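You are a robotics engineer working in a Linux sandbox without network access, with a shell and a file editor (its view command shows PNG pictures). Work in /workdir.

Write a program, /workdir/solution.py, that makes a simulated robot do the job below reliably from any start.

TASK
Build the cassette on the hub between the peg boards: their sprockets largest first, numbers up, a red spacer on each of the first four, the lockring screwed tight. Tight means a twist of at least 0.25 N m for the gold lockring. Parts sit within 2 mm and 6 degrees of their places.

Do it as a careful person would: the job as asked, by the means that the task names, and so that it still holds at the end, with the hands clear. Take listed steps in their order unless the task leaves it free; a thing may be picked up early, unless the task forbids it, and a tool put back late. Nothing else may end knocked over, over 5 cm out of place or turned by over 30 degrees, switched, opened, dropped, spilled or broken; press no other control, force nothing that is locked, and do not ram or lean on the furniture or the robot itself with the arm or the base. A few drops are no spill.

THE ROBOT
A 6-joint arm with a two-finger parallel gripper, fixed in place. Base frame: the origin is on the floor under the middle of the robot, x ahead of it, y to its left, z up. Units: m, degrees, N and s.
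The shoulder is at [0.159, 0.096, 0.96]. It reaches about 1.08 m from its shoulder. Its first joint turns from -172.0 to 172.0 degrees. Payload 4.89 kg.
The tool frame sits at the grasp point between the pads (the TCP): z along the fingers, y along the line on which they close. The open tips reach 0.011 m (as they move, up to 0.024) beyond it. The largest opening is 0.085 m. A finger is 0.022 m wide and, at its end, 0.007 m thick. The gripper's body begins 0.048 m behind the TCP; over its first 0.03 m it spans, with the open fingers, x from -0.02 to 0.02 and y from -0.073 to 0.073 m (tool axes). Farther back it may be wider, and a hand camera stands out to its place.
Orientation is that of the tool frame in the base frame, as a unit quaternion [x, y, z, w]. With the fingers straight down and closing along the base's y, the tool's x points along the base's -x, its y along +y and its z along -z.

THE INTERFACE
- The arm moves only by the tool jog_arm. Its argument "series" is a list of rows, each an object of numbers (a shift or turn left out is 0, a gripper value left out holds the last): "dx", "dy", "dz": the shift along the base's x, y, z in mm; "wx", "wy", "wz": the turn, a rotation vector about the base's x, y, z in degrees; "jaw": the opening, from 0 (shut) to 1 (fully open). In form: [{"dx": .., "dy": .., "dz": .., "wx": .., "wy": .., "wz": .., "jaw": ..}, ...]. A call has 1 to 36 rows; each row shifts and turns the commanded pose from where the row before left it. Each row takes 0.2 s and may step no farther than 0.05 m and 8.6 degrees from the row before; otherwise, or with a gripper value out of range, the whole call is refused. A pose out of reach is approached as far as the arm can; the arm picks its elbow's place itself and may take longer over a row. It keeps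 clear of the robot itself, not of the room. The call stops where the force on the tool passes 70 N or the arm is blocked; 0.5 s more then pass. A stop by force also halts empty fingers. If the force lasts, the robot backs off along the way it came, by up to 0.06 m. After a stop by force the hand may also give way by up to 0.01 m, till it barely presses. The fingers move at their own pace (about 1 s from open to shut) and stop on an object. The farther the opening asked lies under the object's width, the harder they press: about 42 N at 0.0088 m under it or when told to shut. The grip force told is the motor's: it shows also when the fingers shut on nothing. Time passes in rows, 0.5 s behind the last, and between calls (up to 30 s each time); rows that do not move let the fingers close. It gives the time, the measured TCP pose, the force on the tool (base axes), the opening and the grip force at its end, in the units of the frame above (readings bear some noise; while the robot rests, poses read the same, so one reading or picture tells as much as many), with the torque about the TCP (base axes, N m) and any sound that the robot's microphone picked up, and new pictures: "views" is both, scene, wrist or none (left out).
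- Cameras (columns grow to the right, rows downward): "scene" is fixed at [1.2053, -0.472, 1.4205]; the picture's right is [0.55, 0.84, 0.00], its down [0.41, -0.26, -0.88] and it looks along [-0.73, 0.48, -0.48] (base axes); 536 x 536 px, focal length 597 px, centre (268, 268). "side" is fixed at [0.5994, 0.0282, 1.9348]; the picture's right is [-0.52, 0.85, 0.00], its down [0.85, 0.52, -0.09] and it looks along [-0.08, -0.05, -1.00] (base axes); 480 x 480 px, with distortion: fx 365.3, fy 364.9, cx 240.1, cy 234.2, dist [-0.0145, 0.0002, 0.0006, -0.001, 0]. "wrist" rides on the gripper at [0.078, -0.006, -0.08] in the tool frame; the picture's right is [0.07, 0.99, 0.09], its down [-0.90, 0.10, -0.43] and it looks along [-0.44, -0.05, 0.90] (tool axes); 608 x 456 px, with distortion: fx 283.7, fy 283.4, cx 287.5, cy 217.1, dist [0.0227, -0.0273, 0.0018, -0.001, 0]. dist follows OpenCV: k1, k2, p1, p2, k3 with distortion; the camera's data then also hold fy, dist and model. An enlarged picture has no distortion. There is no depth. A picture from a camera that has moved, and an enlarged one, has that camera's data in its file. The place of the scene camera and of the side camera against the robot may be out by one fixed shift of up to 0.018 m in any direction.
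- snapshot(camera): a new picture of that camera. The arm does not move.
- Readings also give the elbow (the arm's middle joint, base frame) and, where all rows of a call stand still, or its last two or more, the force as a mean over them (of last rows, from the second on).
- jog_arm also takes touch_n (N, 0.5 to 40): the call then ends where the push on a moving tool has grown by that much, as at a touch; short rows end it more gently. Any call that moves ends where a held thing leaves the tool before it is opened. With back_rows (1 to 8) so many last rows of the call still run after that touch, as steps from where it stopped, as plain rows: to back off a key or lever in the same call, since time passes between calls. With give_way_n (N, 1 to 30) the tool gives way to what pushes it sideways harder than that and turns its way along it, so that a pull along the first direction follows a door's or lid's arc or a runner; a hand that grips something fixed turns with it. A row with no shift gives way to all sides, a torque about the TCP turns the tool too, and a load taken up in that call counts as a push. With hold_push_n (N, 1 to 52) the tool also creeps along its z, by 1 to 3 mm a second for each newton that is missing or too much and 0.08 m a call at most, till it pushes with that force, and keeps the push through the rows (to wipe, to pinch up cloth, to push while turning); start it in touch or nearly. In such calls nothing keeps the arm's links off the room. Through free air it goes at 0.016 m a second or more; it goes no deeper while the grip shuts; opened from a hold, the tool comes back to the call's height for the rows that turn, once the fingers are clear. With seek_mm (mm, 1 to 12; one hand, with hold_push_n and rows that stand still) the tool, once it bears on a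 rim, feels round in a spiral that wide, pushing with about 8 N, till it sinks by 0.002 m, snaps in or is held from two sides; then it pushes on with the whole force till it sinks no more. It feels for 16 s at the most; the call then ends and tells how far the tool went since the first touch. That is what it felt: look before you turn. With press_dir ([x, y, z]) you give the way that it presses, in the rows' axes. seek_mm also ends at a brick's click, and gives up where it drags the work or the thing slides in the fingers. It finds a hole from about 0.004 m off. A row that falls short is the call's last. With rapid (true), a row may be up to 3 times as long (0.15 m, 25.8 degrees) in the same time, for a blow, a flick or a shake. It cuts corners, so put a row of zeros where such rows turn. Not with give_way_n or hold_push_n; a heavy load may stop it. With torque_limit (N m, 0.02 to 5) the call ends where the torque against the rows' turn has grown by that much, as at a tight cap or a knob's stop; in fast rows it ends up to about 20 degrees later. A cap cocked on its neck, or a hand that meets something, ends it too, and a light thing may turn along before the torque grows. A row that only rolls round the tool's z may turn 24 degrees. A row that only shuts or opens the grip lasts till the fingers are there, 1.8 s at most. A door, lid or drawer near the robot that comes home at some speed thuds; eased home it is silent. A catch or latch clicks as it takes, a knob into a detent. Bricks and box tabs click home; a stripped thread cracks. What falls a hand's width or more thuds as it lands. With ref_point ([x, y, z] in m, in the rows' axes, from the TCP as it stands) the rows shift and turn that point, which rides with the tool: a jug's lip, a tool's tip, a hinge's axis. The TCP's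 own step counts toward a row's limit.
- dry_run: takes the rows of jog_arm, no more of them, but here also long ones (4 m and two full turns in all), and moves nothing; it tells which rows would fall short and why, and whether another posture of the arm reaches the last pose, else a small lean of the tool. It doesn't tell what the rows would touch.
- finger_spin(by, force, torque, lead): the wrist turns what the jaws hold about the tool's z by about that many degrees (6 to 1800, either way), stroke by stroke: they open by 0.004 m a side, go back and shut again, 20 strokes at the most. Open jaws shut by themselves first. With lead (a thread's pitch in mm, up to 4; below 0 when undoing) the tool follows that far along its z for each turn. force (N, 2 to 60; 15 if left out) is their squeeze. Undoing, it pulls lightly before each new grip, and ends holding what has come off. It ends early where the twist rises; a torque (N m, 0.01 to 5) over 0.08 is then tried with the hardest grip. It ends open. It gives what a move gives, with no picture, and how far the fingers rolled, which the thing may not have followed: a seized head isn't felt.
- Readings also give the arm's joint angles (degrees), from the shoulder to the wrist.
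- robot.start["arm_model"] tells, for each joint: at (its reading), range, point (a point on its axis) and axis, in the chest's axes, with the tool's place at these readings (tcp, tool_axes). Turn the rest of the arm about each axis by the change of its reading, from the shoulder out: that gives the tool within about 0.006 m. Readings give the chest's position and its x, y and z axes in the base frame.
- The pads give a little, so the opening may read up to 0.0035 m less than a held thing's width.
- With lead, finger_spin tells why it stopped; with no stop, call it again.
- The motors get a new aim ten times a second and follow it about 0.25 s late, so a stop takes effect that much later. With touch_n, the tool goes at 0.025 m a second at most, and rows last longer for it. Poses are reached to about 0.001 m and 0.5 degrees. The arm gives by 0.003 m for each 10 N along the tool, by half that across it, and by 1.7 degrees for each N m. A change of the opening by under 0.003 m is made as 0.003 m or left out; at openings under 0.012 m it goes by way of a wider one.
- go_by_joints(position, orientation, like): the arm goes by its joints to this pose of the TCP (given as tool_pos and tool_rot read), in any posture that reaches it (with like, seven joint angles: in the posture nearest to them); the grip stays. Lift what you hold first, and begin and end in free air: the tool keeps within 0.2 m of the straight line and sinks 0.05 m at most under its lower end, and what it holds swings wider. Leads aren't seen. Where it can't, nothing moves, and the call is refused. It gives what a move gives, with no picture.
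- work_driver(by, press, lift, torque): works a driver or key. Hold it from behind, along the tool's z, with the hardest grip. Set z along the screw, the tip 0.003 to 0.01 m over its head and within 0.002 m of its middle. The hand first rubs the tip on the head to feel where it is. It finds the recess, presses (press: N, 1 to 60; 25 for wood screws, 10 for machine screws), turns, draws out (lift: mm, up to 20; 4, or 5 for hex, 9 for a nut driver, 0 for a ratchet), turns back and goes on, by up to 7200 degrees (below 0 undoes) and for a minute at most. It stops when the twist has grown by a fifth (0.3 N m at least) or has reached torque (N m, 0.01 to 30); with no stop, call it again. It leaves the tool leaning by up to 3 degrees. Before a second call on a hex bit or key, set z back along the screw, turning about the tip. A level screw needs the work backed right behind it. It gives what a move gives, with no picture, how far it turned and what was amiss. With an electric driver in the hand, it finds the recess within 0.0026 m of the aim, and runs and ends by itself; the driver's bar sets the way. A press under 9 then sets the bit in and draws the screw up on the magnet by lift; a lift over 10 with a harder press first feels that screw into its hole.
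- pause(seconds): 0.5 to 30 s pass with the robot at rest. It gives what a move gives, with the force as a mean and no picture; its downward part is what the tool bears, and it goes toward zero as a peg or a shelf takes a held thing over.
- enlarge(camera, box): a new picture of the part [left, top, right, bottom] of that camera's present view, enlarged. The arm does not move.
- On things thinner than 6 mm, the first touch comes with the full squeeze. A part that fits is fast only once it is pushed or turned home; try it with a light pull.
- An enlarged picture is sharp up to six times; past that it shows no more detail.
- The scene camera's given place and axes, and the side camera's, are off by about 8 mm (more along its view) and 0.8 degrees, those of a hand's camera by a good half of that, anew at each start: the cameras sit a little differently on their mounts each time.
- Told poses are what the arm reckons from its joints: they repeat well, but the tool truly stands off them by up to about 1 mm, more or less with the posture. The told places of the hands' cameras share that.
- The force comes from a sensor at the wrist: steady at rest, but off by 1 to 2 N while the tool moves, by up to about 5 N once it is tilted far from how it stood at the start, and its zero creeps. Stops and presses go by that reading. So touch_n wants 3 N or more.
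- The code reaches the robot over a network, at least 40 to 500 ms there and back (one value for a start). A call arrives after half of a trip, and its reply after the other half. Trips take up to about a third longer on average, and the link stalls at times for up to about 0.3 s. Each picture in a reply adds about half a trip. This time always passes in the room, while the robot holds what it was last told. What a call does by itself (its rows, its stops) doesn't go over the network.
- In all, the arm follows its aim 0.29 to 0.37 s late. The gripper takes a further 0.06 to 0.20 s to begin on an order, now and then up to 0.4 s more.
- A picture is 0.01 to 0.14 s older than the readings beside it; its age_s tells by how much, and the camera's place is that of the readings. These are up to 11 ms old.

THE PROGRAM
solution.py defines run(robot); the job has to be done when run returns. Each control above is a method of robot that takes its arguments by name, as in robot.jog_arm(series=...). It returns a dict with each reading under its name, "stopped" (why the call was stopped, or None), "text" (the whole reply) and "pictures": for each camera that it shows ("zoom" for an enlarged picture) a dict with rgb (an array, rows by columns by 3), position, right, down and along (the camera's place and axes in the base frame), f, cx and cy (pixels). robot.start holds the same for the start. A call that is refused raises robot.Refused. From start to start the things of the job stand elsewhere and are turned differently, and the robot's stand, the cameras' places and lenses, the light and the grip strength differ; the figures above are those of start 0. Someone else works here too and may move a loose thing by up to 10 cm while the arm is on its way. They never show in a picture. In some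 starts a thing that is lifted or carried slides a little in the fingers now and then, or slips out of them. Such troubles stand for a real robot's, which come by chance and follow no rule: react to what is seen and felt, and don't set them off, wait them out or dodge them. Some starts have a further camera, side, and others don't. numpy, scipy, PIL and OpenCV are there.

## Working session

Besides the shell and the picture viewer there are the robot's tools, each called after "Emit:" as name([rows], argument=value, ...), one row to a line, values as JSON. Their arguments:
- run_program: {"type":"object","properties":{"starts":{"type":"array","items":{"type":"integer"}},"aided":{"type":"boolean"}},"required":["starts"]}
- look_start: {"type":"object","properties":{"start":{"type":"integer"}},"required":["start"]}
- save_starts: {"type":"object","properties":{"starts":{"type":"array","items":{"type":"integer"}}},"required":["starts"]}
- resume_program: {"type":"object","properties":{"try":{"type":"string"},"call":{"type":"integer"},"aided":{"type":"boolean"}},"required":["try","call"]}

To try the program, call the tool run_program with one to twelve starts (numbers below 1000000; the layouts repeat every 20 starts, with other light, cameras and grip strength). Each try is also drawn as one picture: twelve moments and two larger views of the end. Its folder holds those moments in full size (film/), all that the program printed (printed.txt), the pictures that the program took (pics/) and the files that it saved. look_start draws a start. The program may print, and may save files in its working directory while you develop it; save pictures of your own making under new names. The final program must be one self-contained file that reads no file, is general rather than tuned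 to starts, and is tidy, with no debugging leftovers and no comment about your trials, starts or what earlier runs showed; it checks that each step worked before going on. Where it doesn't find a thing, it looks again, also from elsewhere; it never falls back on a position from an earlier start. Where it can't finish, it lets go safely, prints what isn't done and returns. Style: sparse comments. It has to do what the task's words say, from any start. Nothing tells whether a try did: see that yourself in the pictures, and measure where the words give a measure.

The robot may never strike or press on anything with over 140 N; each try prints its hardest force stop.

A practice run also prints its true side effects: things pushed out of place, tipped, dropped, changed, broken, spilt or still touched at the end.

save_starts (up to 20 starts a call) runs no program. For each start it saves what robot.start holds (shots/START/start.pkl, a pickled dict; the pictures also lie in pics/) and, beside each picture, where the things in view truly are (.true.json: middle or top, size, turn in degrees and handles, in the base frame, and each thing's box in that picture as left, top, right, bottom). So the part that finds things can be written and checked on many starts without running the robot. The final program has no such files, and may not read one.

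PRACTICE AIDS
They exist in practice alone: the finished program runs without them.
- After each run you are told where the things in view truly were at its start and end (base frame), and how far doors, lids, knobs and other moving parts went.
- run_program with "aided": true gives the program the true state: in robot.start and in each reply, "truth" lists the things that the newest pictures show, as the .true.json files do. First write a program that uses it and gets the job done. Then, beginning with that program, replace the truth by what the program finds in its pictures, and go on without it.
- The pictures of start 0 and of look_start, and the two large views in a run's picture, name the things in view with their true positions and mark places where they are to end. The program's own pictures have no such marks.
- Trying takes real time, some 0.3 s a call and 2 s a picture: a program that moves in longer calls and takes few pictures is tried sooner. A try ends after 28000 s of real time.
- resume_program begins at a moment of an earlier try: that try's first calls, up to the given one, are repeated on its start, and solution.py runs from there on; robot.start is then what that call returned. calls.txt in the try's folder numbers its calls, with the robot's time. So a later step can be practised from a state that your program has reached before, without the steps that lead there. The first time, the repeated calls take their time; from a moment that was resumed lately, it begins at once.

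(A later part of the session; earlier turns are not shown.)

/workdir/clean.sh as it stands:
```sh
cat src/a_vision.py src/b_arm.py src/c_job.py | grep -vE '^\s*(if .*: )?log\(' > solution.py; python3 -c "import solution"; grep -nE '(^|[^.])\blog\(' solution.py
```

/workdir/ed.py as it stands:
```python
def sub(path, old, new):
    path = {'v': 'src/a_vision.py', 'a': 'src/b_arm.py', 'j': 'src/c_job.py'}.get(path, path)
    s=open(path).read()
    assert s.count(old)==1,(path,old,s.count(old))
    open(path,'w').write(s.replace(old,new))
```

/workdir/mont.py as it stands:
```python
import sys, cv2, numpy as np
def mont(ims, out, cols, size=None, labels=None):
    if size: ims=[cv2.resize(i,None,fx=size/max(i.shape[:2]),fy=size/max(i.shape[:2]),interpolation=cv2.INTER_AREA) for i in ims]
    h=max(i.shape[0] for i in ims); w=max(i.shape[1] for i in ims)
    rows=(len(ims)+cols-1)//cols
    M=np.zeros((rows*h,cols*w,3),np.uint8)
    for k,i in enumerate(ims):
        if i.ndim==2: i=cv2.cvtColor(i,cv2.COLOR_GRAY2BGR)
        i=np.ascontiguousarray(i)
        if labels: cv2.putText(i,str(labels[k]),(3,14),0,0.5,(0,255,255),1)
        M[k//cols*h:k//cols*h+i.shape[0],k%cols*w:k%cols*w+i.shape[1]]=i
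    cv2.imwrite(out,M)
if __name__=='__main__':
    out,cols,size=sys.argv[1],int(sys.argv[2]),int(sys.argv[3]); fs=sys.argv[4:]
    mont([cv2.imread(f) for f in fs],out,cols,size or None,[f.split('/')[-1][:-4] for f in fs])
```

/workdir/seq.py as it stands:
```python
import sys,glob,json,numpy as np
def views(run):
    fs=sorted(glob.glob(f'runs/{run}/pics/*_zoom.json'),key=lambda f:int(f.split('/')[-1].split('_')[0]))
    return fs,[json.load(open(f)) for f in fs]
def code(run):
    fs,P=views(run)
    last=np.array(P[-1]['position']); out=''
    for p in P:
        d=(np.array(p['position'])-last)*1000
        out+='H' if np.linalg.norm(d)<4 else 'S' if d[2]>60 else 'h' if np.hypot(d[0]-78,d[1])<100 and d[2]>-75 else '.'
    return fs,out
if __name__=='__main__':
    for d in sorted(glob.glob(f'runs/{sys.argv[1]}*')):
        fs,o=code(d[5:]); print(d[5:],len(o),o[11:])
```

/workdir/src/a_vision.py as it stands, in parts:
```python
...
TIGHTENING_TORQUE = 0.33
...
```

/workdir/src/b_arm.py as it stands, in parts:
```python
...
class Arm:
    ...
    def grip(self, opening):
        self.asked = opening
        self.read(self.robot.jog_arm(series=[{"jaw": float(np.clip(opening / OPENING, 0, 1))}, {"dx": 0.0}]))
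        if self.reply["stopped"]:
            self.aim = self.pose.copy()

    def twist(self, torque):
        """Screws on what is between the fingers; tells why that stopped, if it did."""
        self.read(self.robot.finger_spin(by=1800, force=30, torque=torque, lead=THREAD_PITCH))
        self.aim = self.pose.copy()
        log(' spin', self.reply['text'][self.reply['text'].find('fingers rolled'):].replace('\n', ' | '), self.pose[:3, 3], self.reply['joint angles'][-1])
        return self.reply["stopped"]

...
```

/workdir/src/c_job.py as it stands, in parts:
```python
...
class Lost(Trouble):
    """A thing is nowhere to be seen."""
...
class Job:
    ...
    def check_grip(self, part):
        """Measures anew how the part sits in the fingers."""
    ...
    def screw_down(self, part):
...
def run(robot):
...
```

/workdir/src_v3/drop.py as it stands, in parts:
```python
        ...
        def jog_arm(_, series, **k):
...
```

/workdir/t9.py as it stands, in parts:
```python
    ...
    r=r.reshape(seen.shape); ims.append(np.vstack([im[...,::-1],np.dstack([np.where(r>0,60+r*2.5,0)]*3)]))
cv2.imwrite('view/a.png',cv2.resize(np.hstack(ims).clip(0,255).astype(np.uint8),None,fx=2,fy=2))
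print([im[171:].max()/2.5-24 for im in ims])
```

```bash
cd /workdir && python3 - <<'EOF'
from seq import *
import subprocess
F=[]
for s in (66,73,74):
    fs,o=code(f'026_start{s}'); i=o.index('HhhSS')
    F+=[fs[k][:-5]+'.png' for k in (i-3 if s!=73 else i-5,i-2 if s!=73 else i-4,i-1,i+3,i+5)]
subprocess.run(['python3','mont.py','view/a.png','5','380']+F)
EOF
```

```text
(no output)
```

View /workdir/view/a.png

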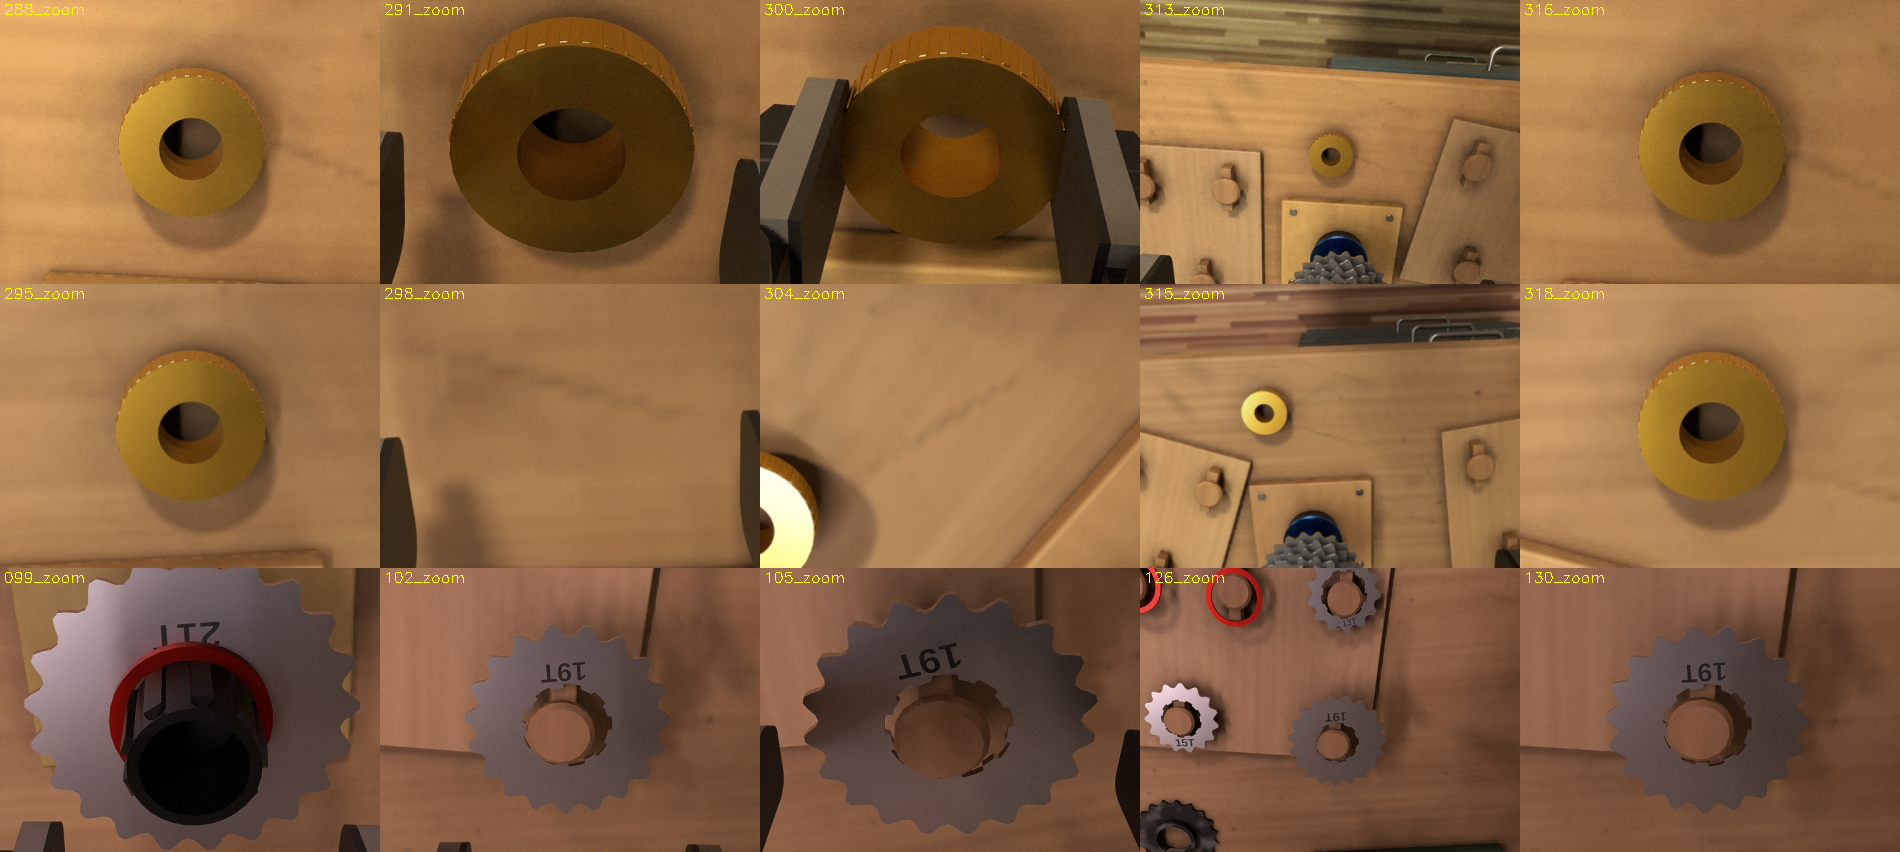

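```bash
cd /workdir && python3 - <<'EOF'
from seq import *
import subprocess
F=[]
fs,o=code('026_start68'); i=o.index('hhhhhhhh'); F+=[fs[k] for k in (i,i+1,i+3,i+5,i+7)]
fs,o=code('026_start67'); i=o.index('hhhh',20); F+=[fs[k] for k in (i,i+1,i+2,i+3,i+4)]
fs,o=code('026_start71'); F+=fs[-5:]
subprocess.run(['python3','mont.py','view/a.png','5','380']+[f[:-5]+'.png' for f in F])
for s in (68,67,66,73,75,71):
    fs,o=code(f'026_start{s}'); _,P=views(f'026_start{s}')
    import re
    for m in re.finditer('hhhh+',o):
        print(s,m.start(),[ (fs[k].split('/')[-1][:3],np.round((np.array(P[k]['position'])-P[m.start()]['position'])*1000,1).tolist()) for k in range(m.start(),m.end())])
EOF
tail -16 runs/026_start71/calls.txt
```

```text
68 55 [('165', [0.0, 0.0, 0.0]), ('169', [-0.3, -0.1, -16.8]), ('171', [0.0, -0.5, -12.2]), ('174', [-0.1, -0.9, -19.6])]
68 87 [('281', [0.0, 0.0, 0.0]), ('284', [1.0, 0.2, -16.7]), ('287', [0.2, 0.3, -12.2]), ('290', [0.6, 0.7, -16.9]), ('292', [0.6, 0.4, -12.3]), ('295', [0.4, 0.5, -16.9]), ('298', [0.8, 0.3, -12.2]), ('301', [0.3, 0.0, -20.0])]
67 51 [('160', [0.0, 0.0, 0.0]), ('163', [0.3, 0.2, -16.9]), ('165', [0.8, 0.4, -11.5]), ('168', [0.7, -0.7, -20.1])]
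67 83 [('276', [0.0, 0.0, 0.0]), ('281', [0.2, -0.6, -19.1]), ('283', [0.0, -0.7, -11.4]), ('286', [-0.4, -1.5, -19.0])]
66 82 [('271', [0.0, 0.0, 0.0]), ('274', [0.3, -0.5, -19.7]), ('277', [0.3, -0.4, -11.8]), ('282', [0.2, -3.2, -18.1])]
73 84 [('280', [0.0, 0.0, 0.0]), ('283', [0.3, -0.2, -17.1]), ('285', [0.4, -0.2, -11.8]), ('288', [-4.8, 0.4, -22.8])]
75 82 [('268', [0.0, 0.0, 0.0]), ('275', [-1.7, -0.5, -16.4]), ('277', [-0.7, 0.1, -11.3]), ('280', [0.4, 0.2, -17.9])]
71 51 [('160', [0.0, 0.0, 0.0]), ('164', [-0.1, 0.4, -18.7]), ('166', [-0.9, 0.4, -11.9]), ('169', [1.2, 4.5, -21.4])]
271 535.7 s jog_arm
272 537.0 s jog_arm
273 606.4 s finger_spin
274 637.1 s finger_spin
275 639.6 s jog_arm
276 639.8 s enlarge
277 642.0 s jog_arm
278 644.1 s jog_arm
279 645.4 s jog_arm
280 647.5 s jog_arm
281 649.1 s jog_arm
282 650.5 s jog_arm
283 665.6 s finger_spin
284 667.9 s jog_arm
285 668.0 s enlarge
286 671.5 s jog_arm
```

View /workdir/view/a.png

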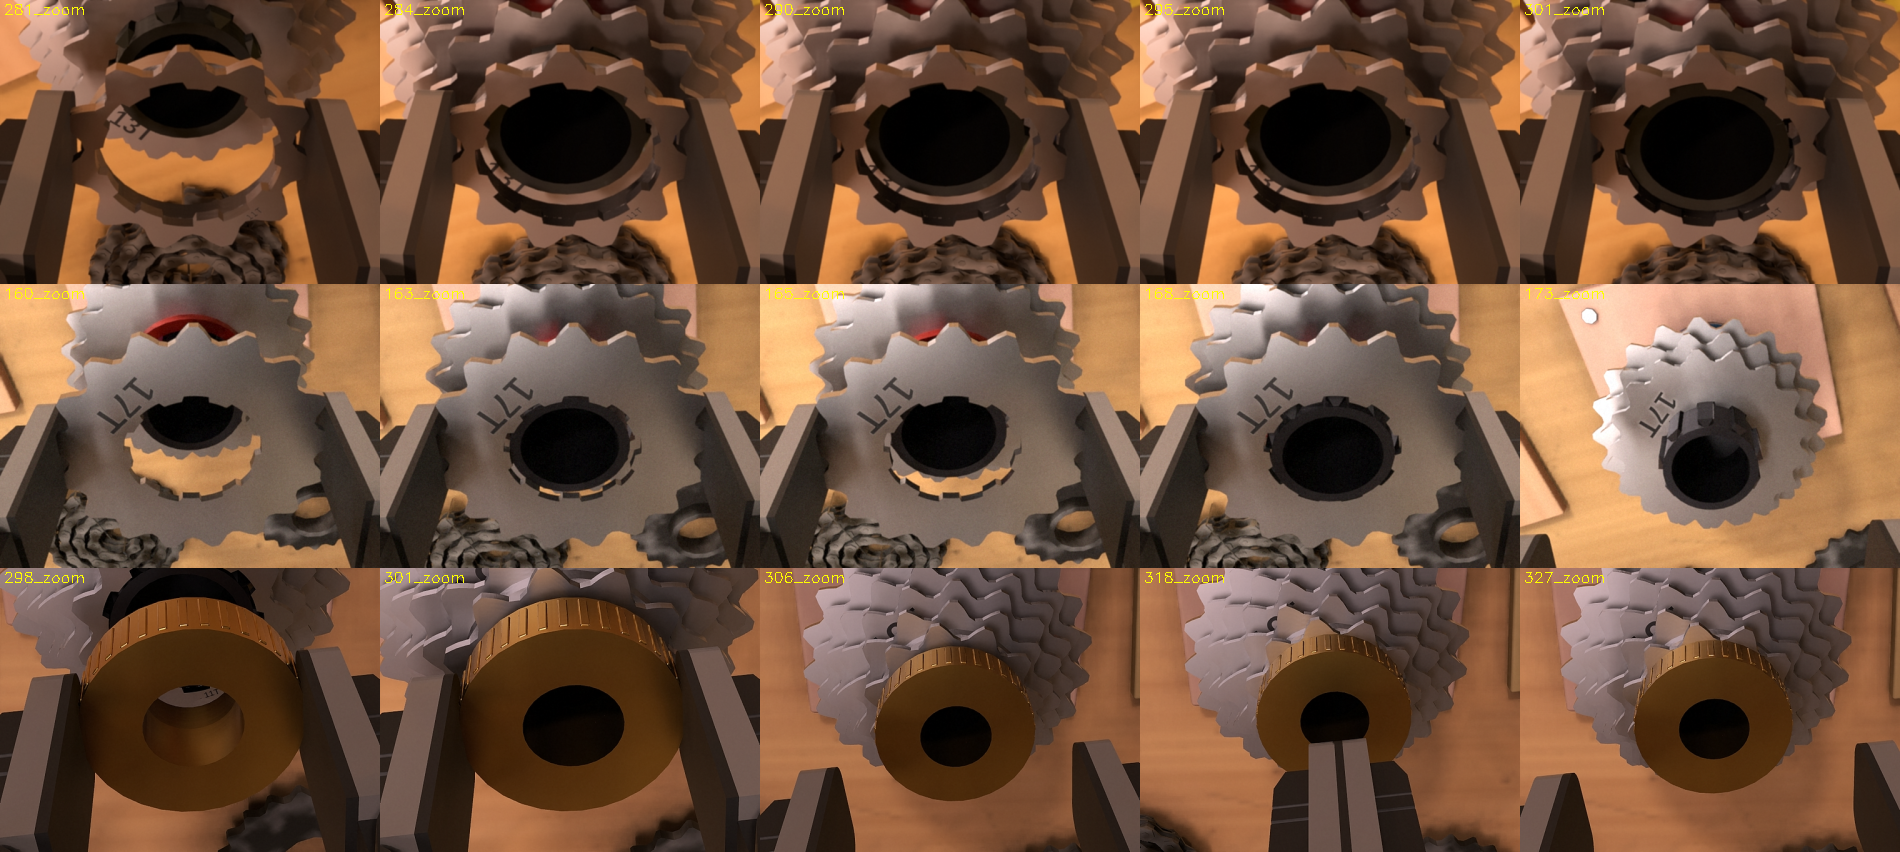

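```bash
cd /workdir && cp solution.py final_a.py && cat > solution.py <<'EOF'
def run(robot):
    print(robot.start["text"])
    print(robot.jog_arm(series=[{"dx": 0.0}] * 3, views="wrist")["text"])
EOF
```

```text
(no output)
```

Emit:
resume_program(try="026_start71", call=274)

```text
start 71: the program ran to its end; ended at 639 s after 1 calls; force stops 0; side effects: the hand isn't clear of cassette lock; picture: runs/027_start71/film.png
truly, at the start (base frame, m): twenty-one tooth sprocket middle [0.513, -0.048, 0.921], turned 97.0 degrees; red cassette spacer middle [0.413, -0.125, 0.896], turned 95.0 degrees; nineteen tooth sprocket middle [0.515, -0.173, 0.895], turned -92.0 degrees; red cassette spacer middle [0.41, -0.203, 0.896], turned 101.0 degrees; seventeen tooth sprocket middle [0.507, -0.466, 0.895], turned -85.0 degrees; red cassette spacer middle [0.428, -0.604, 0.896], turned -93.0 degrees; fifteen tooth sprocket middle [0.528, -0.583, 0.921], turned -64.0 degrees; red cassette spacer middle [0.41, -0.522, 0.896], turned 116.0 degrees; thirteen tooth sprocket middle [0.407, -0.053, 0.895], turned 98.0 degrees; eleven tooth sprocket middle [0.4, -0.451, 0.897], turned 90.0 degrees; gold lockring middle [0.399, -0.348, 0.882], turned 179.0 degrees; peg board middle [0.464, -0.521, 0.899], turned -81.0 degrees
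truly, at the end (base frame, m): twenty-one tooth sprocket middle [0.493, -0.306, 0.949], turned 104.0 degrees; red cassette spacer middle [0.493, -0.306, 0.961], turned 94.0 degrees; nineteen tooth sprocket middle [0.493, -0.306, 0.954], turned -96.0 degrees; red cassette spacer middle [0.494, -0.306, 0.966], turned 102.0 degrees; seventeen tooth sprocket middle [0.494, -0.306, 0.959], turned -56.0 degrees; red cassette spacer middle [0.493, -0.306, 0.951], turned -94.0 degrees; fifteen tooth sprocket middle [0.493, -0.306, 0.964], turned -56.0 degrees; red cassette spacer middle [0.493, -0.306, 0.956], turned 114.0 degrees; thirteen tooth sprocket middle [0.493, -0.306, 0.968], turned 105.0 degrees; eleven tooth sprocket middle [0.493, -0.305, 0.972], turned 104.0 degrees; gold lockring middle [0.493, -0.306, 0.977], turned -21.0 degrees; greasy cog middle [0.668, -0.262, 0.88], turned -166.0 degrees; peg board middle [0.464, -0.124, 0.899], turned -89.0 degrees; greasy chain middle [0.636, -0.427, 0.881], turned 38.0 degrees; peg board middle [0.464, -0.52, 0.899], turned -81.0 degrees; greasy cog middle [0.678, -0.163, 0.88], turned 174.0 degrees
truly, parts that move: rim gauge arm turns from 0 (shut) to 60 (open) degrees: 60 at the start, 60 to 60 on the way, 60 at the end; bare wheel turns from 0 (shut) to 360 (open) degrees: -0 at the start, -0 to -0 on the way, -0 at the end; spares fourth drawer slides from 0 (shut) to 420 (open) mm: 0 at the start, 0 to 0 on the way, 0 at the end; hub bearing slides from 0 (shut) to 8 (open) mm: 0 at the start, 0 to 0 on the way, 0 at the end
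time_s: 637.1
tool_pos: [0.4937, -0.3023, 1.0089]
tool_rot: [0.174, 0.985, -0.009, -0.002]
contact_force: [0.2, -0.3, -0.3]
mean force: [0.22, -0.08, 0.46]
torque: [0.06, 0.02, 0.0]
grip_width: 0.0
grasp_force: 27.7
joint angles: [-49.1, 5.7, 0.0, 104.2, 110.4, 91.0, -29.1]
elbow: [0.0931, -0.0269, 1.383]
chest position: [0.0, 0.0, 0.96]
chest axes: [[1.0, 0.0, 0.0], [0.0, 1.0, 0.0], [0.0, 0.0, 1.0]]
fingers rolled: 180.0
strokes: 2
stopped: the grip shut on nothing
time_s: 638.4
tool_pos: [0.4937, -0.3023, 1.0089]
tool_rot: [0.174, 0.985, -0.009, -0.002]
contact_force: [0.0, -0.1, -0.3]
mean force: [0.16, -0.36, -0.3]
torque: [0.03, 0.01, 0.0]
grip_width: 0.0
grasp_force: 27.8
joint angles: [-49.1, 5.7, 0.0, 104.2, 110.4, 91.0, -29.1]
elbow: [0.0931, -0.0269, 1.383]
joints allow a turn about the tool's z of: [200.0, -140.0]
chest position: [0.0, 0.0, 0.96]
chest axes: [[1.0, 0.0, 0.0], [0.0, 1.0, 0.0], [0.0, 0.0, 1.0]]
```

```bash
cd /workdir && cat > /tmp/e.py <<'EOF'
from ed import sub
sub('v', 'TIGHTENING_TORQUE = 0.33\n', 'TIGHTENING_TORQUES = (0.33, 0.33, 0.33, 0.3, 0.3, 0.28)\n')
sub('j', '''        self.tight, self.twists = False, 0
''', '''        self.torques, self.tightened_to = list(TIGHTENING_TORQUES), None
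''')
sub('j', '''    def screw_down(self, part):
        arm = self.arm
''', '''    def screw_down(self, part):
        """Takes a fresh grip on the lockring and gives it a few turns, or fewer if it comes tight."""
        if not self.torques:
            raise DeadEnd("the lockring does not come tight")
        arm = self.arm
''')
sub('j', '''        for torque in (TIGHTENING_TORQUE, TIGHTENING_TORQUE, 0.9 * TIGHTENING_TORQUE):
            self.twists += 1
            if self.twists > 6:
                raise Lost("the lockring does not come tight")
            stop = arm.twist(torque)
            if stop:
                self.tight = "torque asked" in stop
                break
''', '''        torque = self.torques.pop(0)
        self.tightened_to = torque if arm.twist(torque) else None
        arm.grip(width + 9)
''')
sub('j', '(self.tight or part.kind', '(self.tightened_to or part.kind')
sub('j', '''        for _ in range(5):
            self.check_grip(part)''', '''        for _ in range(8):
            self.check_grip(part)''')
sub('j', '''        for _ in range(10):
            try:''', '''        for _ in range(12):
            try:''')
sub('j', 'print("The cassette is built and its lockring is tight.")', 'print(f"The cassette is built and its lockring tightened to {job.tightened_to} N m.")')
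sub('j', '"""A thing is nowhere to be seen."""', '"""Trying again would not help."""')
sub('a', 'tells why that stopped, if it did.', 'tells whether the torque was reached.')
sub('a', '''        return self.reply["stopped"]
''', '''        return "torque asked" in (self.reply["stopped"] or "")
''')
EOF
PYTHONPATH=. python3 /tmp/e.py; sed -i 's/\bLost\b/DeadEnd/g' src/c_job.py; sh clean.sh; grep -n "DeadEnd\|tight" solution.py; sed -n '/def screw_down/,/def build/p' solution.py; md5sum solution.py
```

```text
642:class DeadEnd(Trouble):
664:        self.torques, self.tightened_to = list(TIGHTENING_TORQUES), None
680:        raise DeadEnd("the hub was not found")
827:        raise DeadEnd(f"the {part.name} was not found")
992:        raise DeadEnd(f"there is no room to turn the {part.name} over")
1062:        """Takes a fresh grip on the lockring and gives it a few turns, or fewer if it comes tight."""
1064:            raise DeadEnd("the lockring does not come tight")
1075:        self.tightened_to = torque if arm.twist(torque) else None
1086:                elif self.is_seated(part, part.pose) and (self.tightened_to or part.kind != "lockring"):
1093:            except DeadEnd:
1128:        print(f"The cassette is built and its lockring tightened to {job.tightened_to} N m.")
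    def screw_down(self, part):
        """Takes a fresh grip on the lockring and gives it a few turns, or fewer if it comes tight."""
        if not self.torques:
            raise DeadEnd("the lockring does not come tight")
        arm = self.arm
        width = 2 * part.radius
        tool = upright((*self.hub[:2, 3], part.pose[2, 3] + tip_reach(width) - part.band + 3), 0)
        arm.grip(width + 9)
        self.travel(backed(tool, 14))
        if self.straddle(tool, width, part.band - 3) > 2:
            raise Trouble("a finger landed on the lockring")
        arm.grip(0)
        arm.move(backed(arm.aim, -2), step=0.7, touch_n=4)
        torque = self.torques.pop(0)
        self.tightened_to = torque if arm.twist(torque) else None
        arm.grip(width + 9)

    def install(self, part):
        """Looks where the part is and does what is still missing, until it is seen in its place."""
        self.misses = []
        for _ in range(12):
            try:
                self.find(part)
                if self.lies_face_down(part):
                    self.turn_over(part)
                elif self.is_seated(part, part.pose) and (self.tightened_to or part.kind != "lockring"):
                    return
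                elif part.kind == "lockring" and self.is_seated(part, part.pose, aside=2, above=5.5, tilt=5):
                    self.screw_down(part)
                else:
                    self.pick(part)
                    self.place(part)
            except DeadEnd:
                raise
            except Trouble as trouble:
                self.free_hand(part)
        raise Trouble(f"the {part.name} could not be put in its place")

    def build(self):
3f0ff11abd2b47c644396235f0a57cc0  solution.py
```

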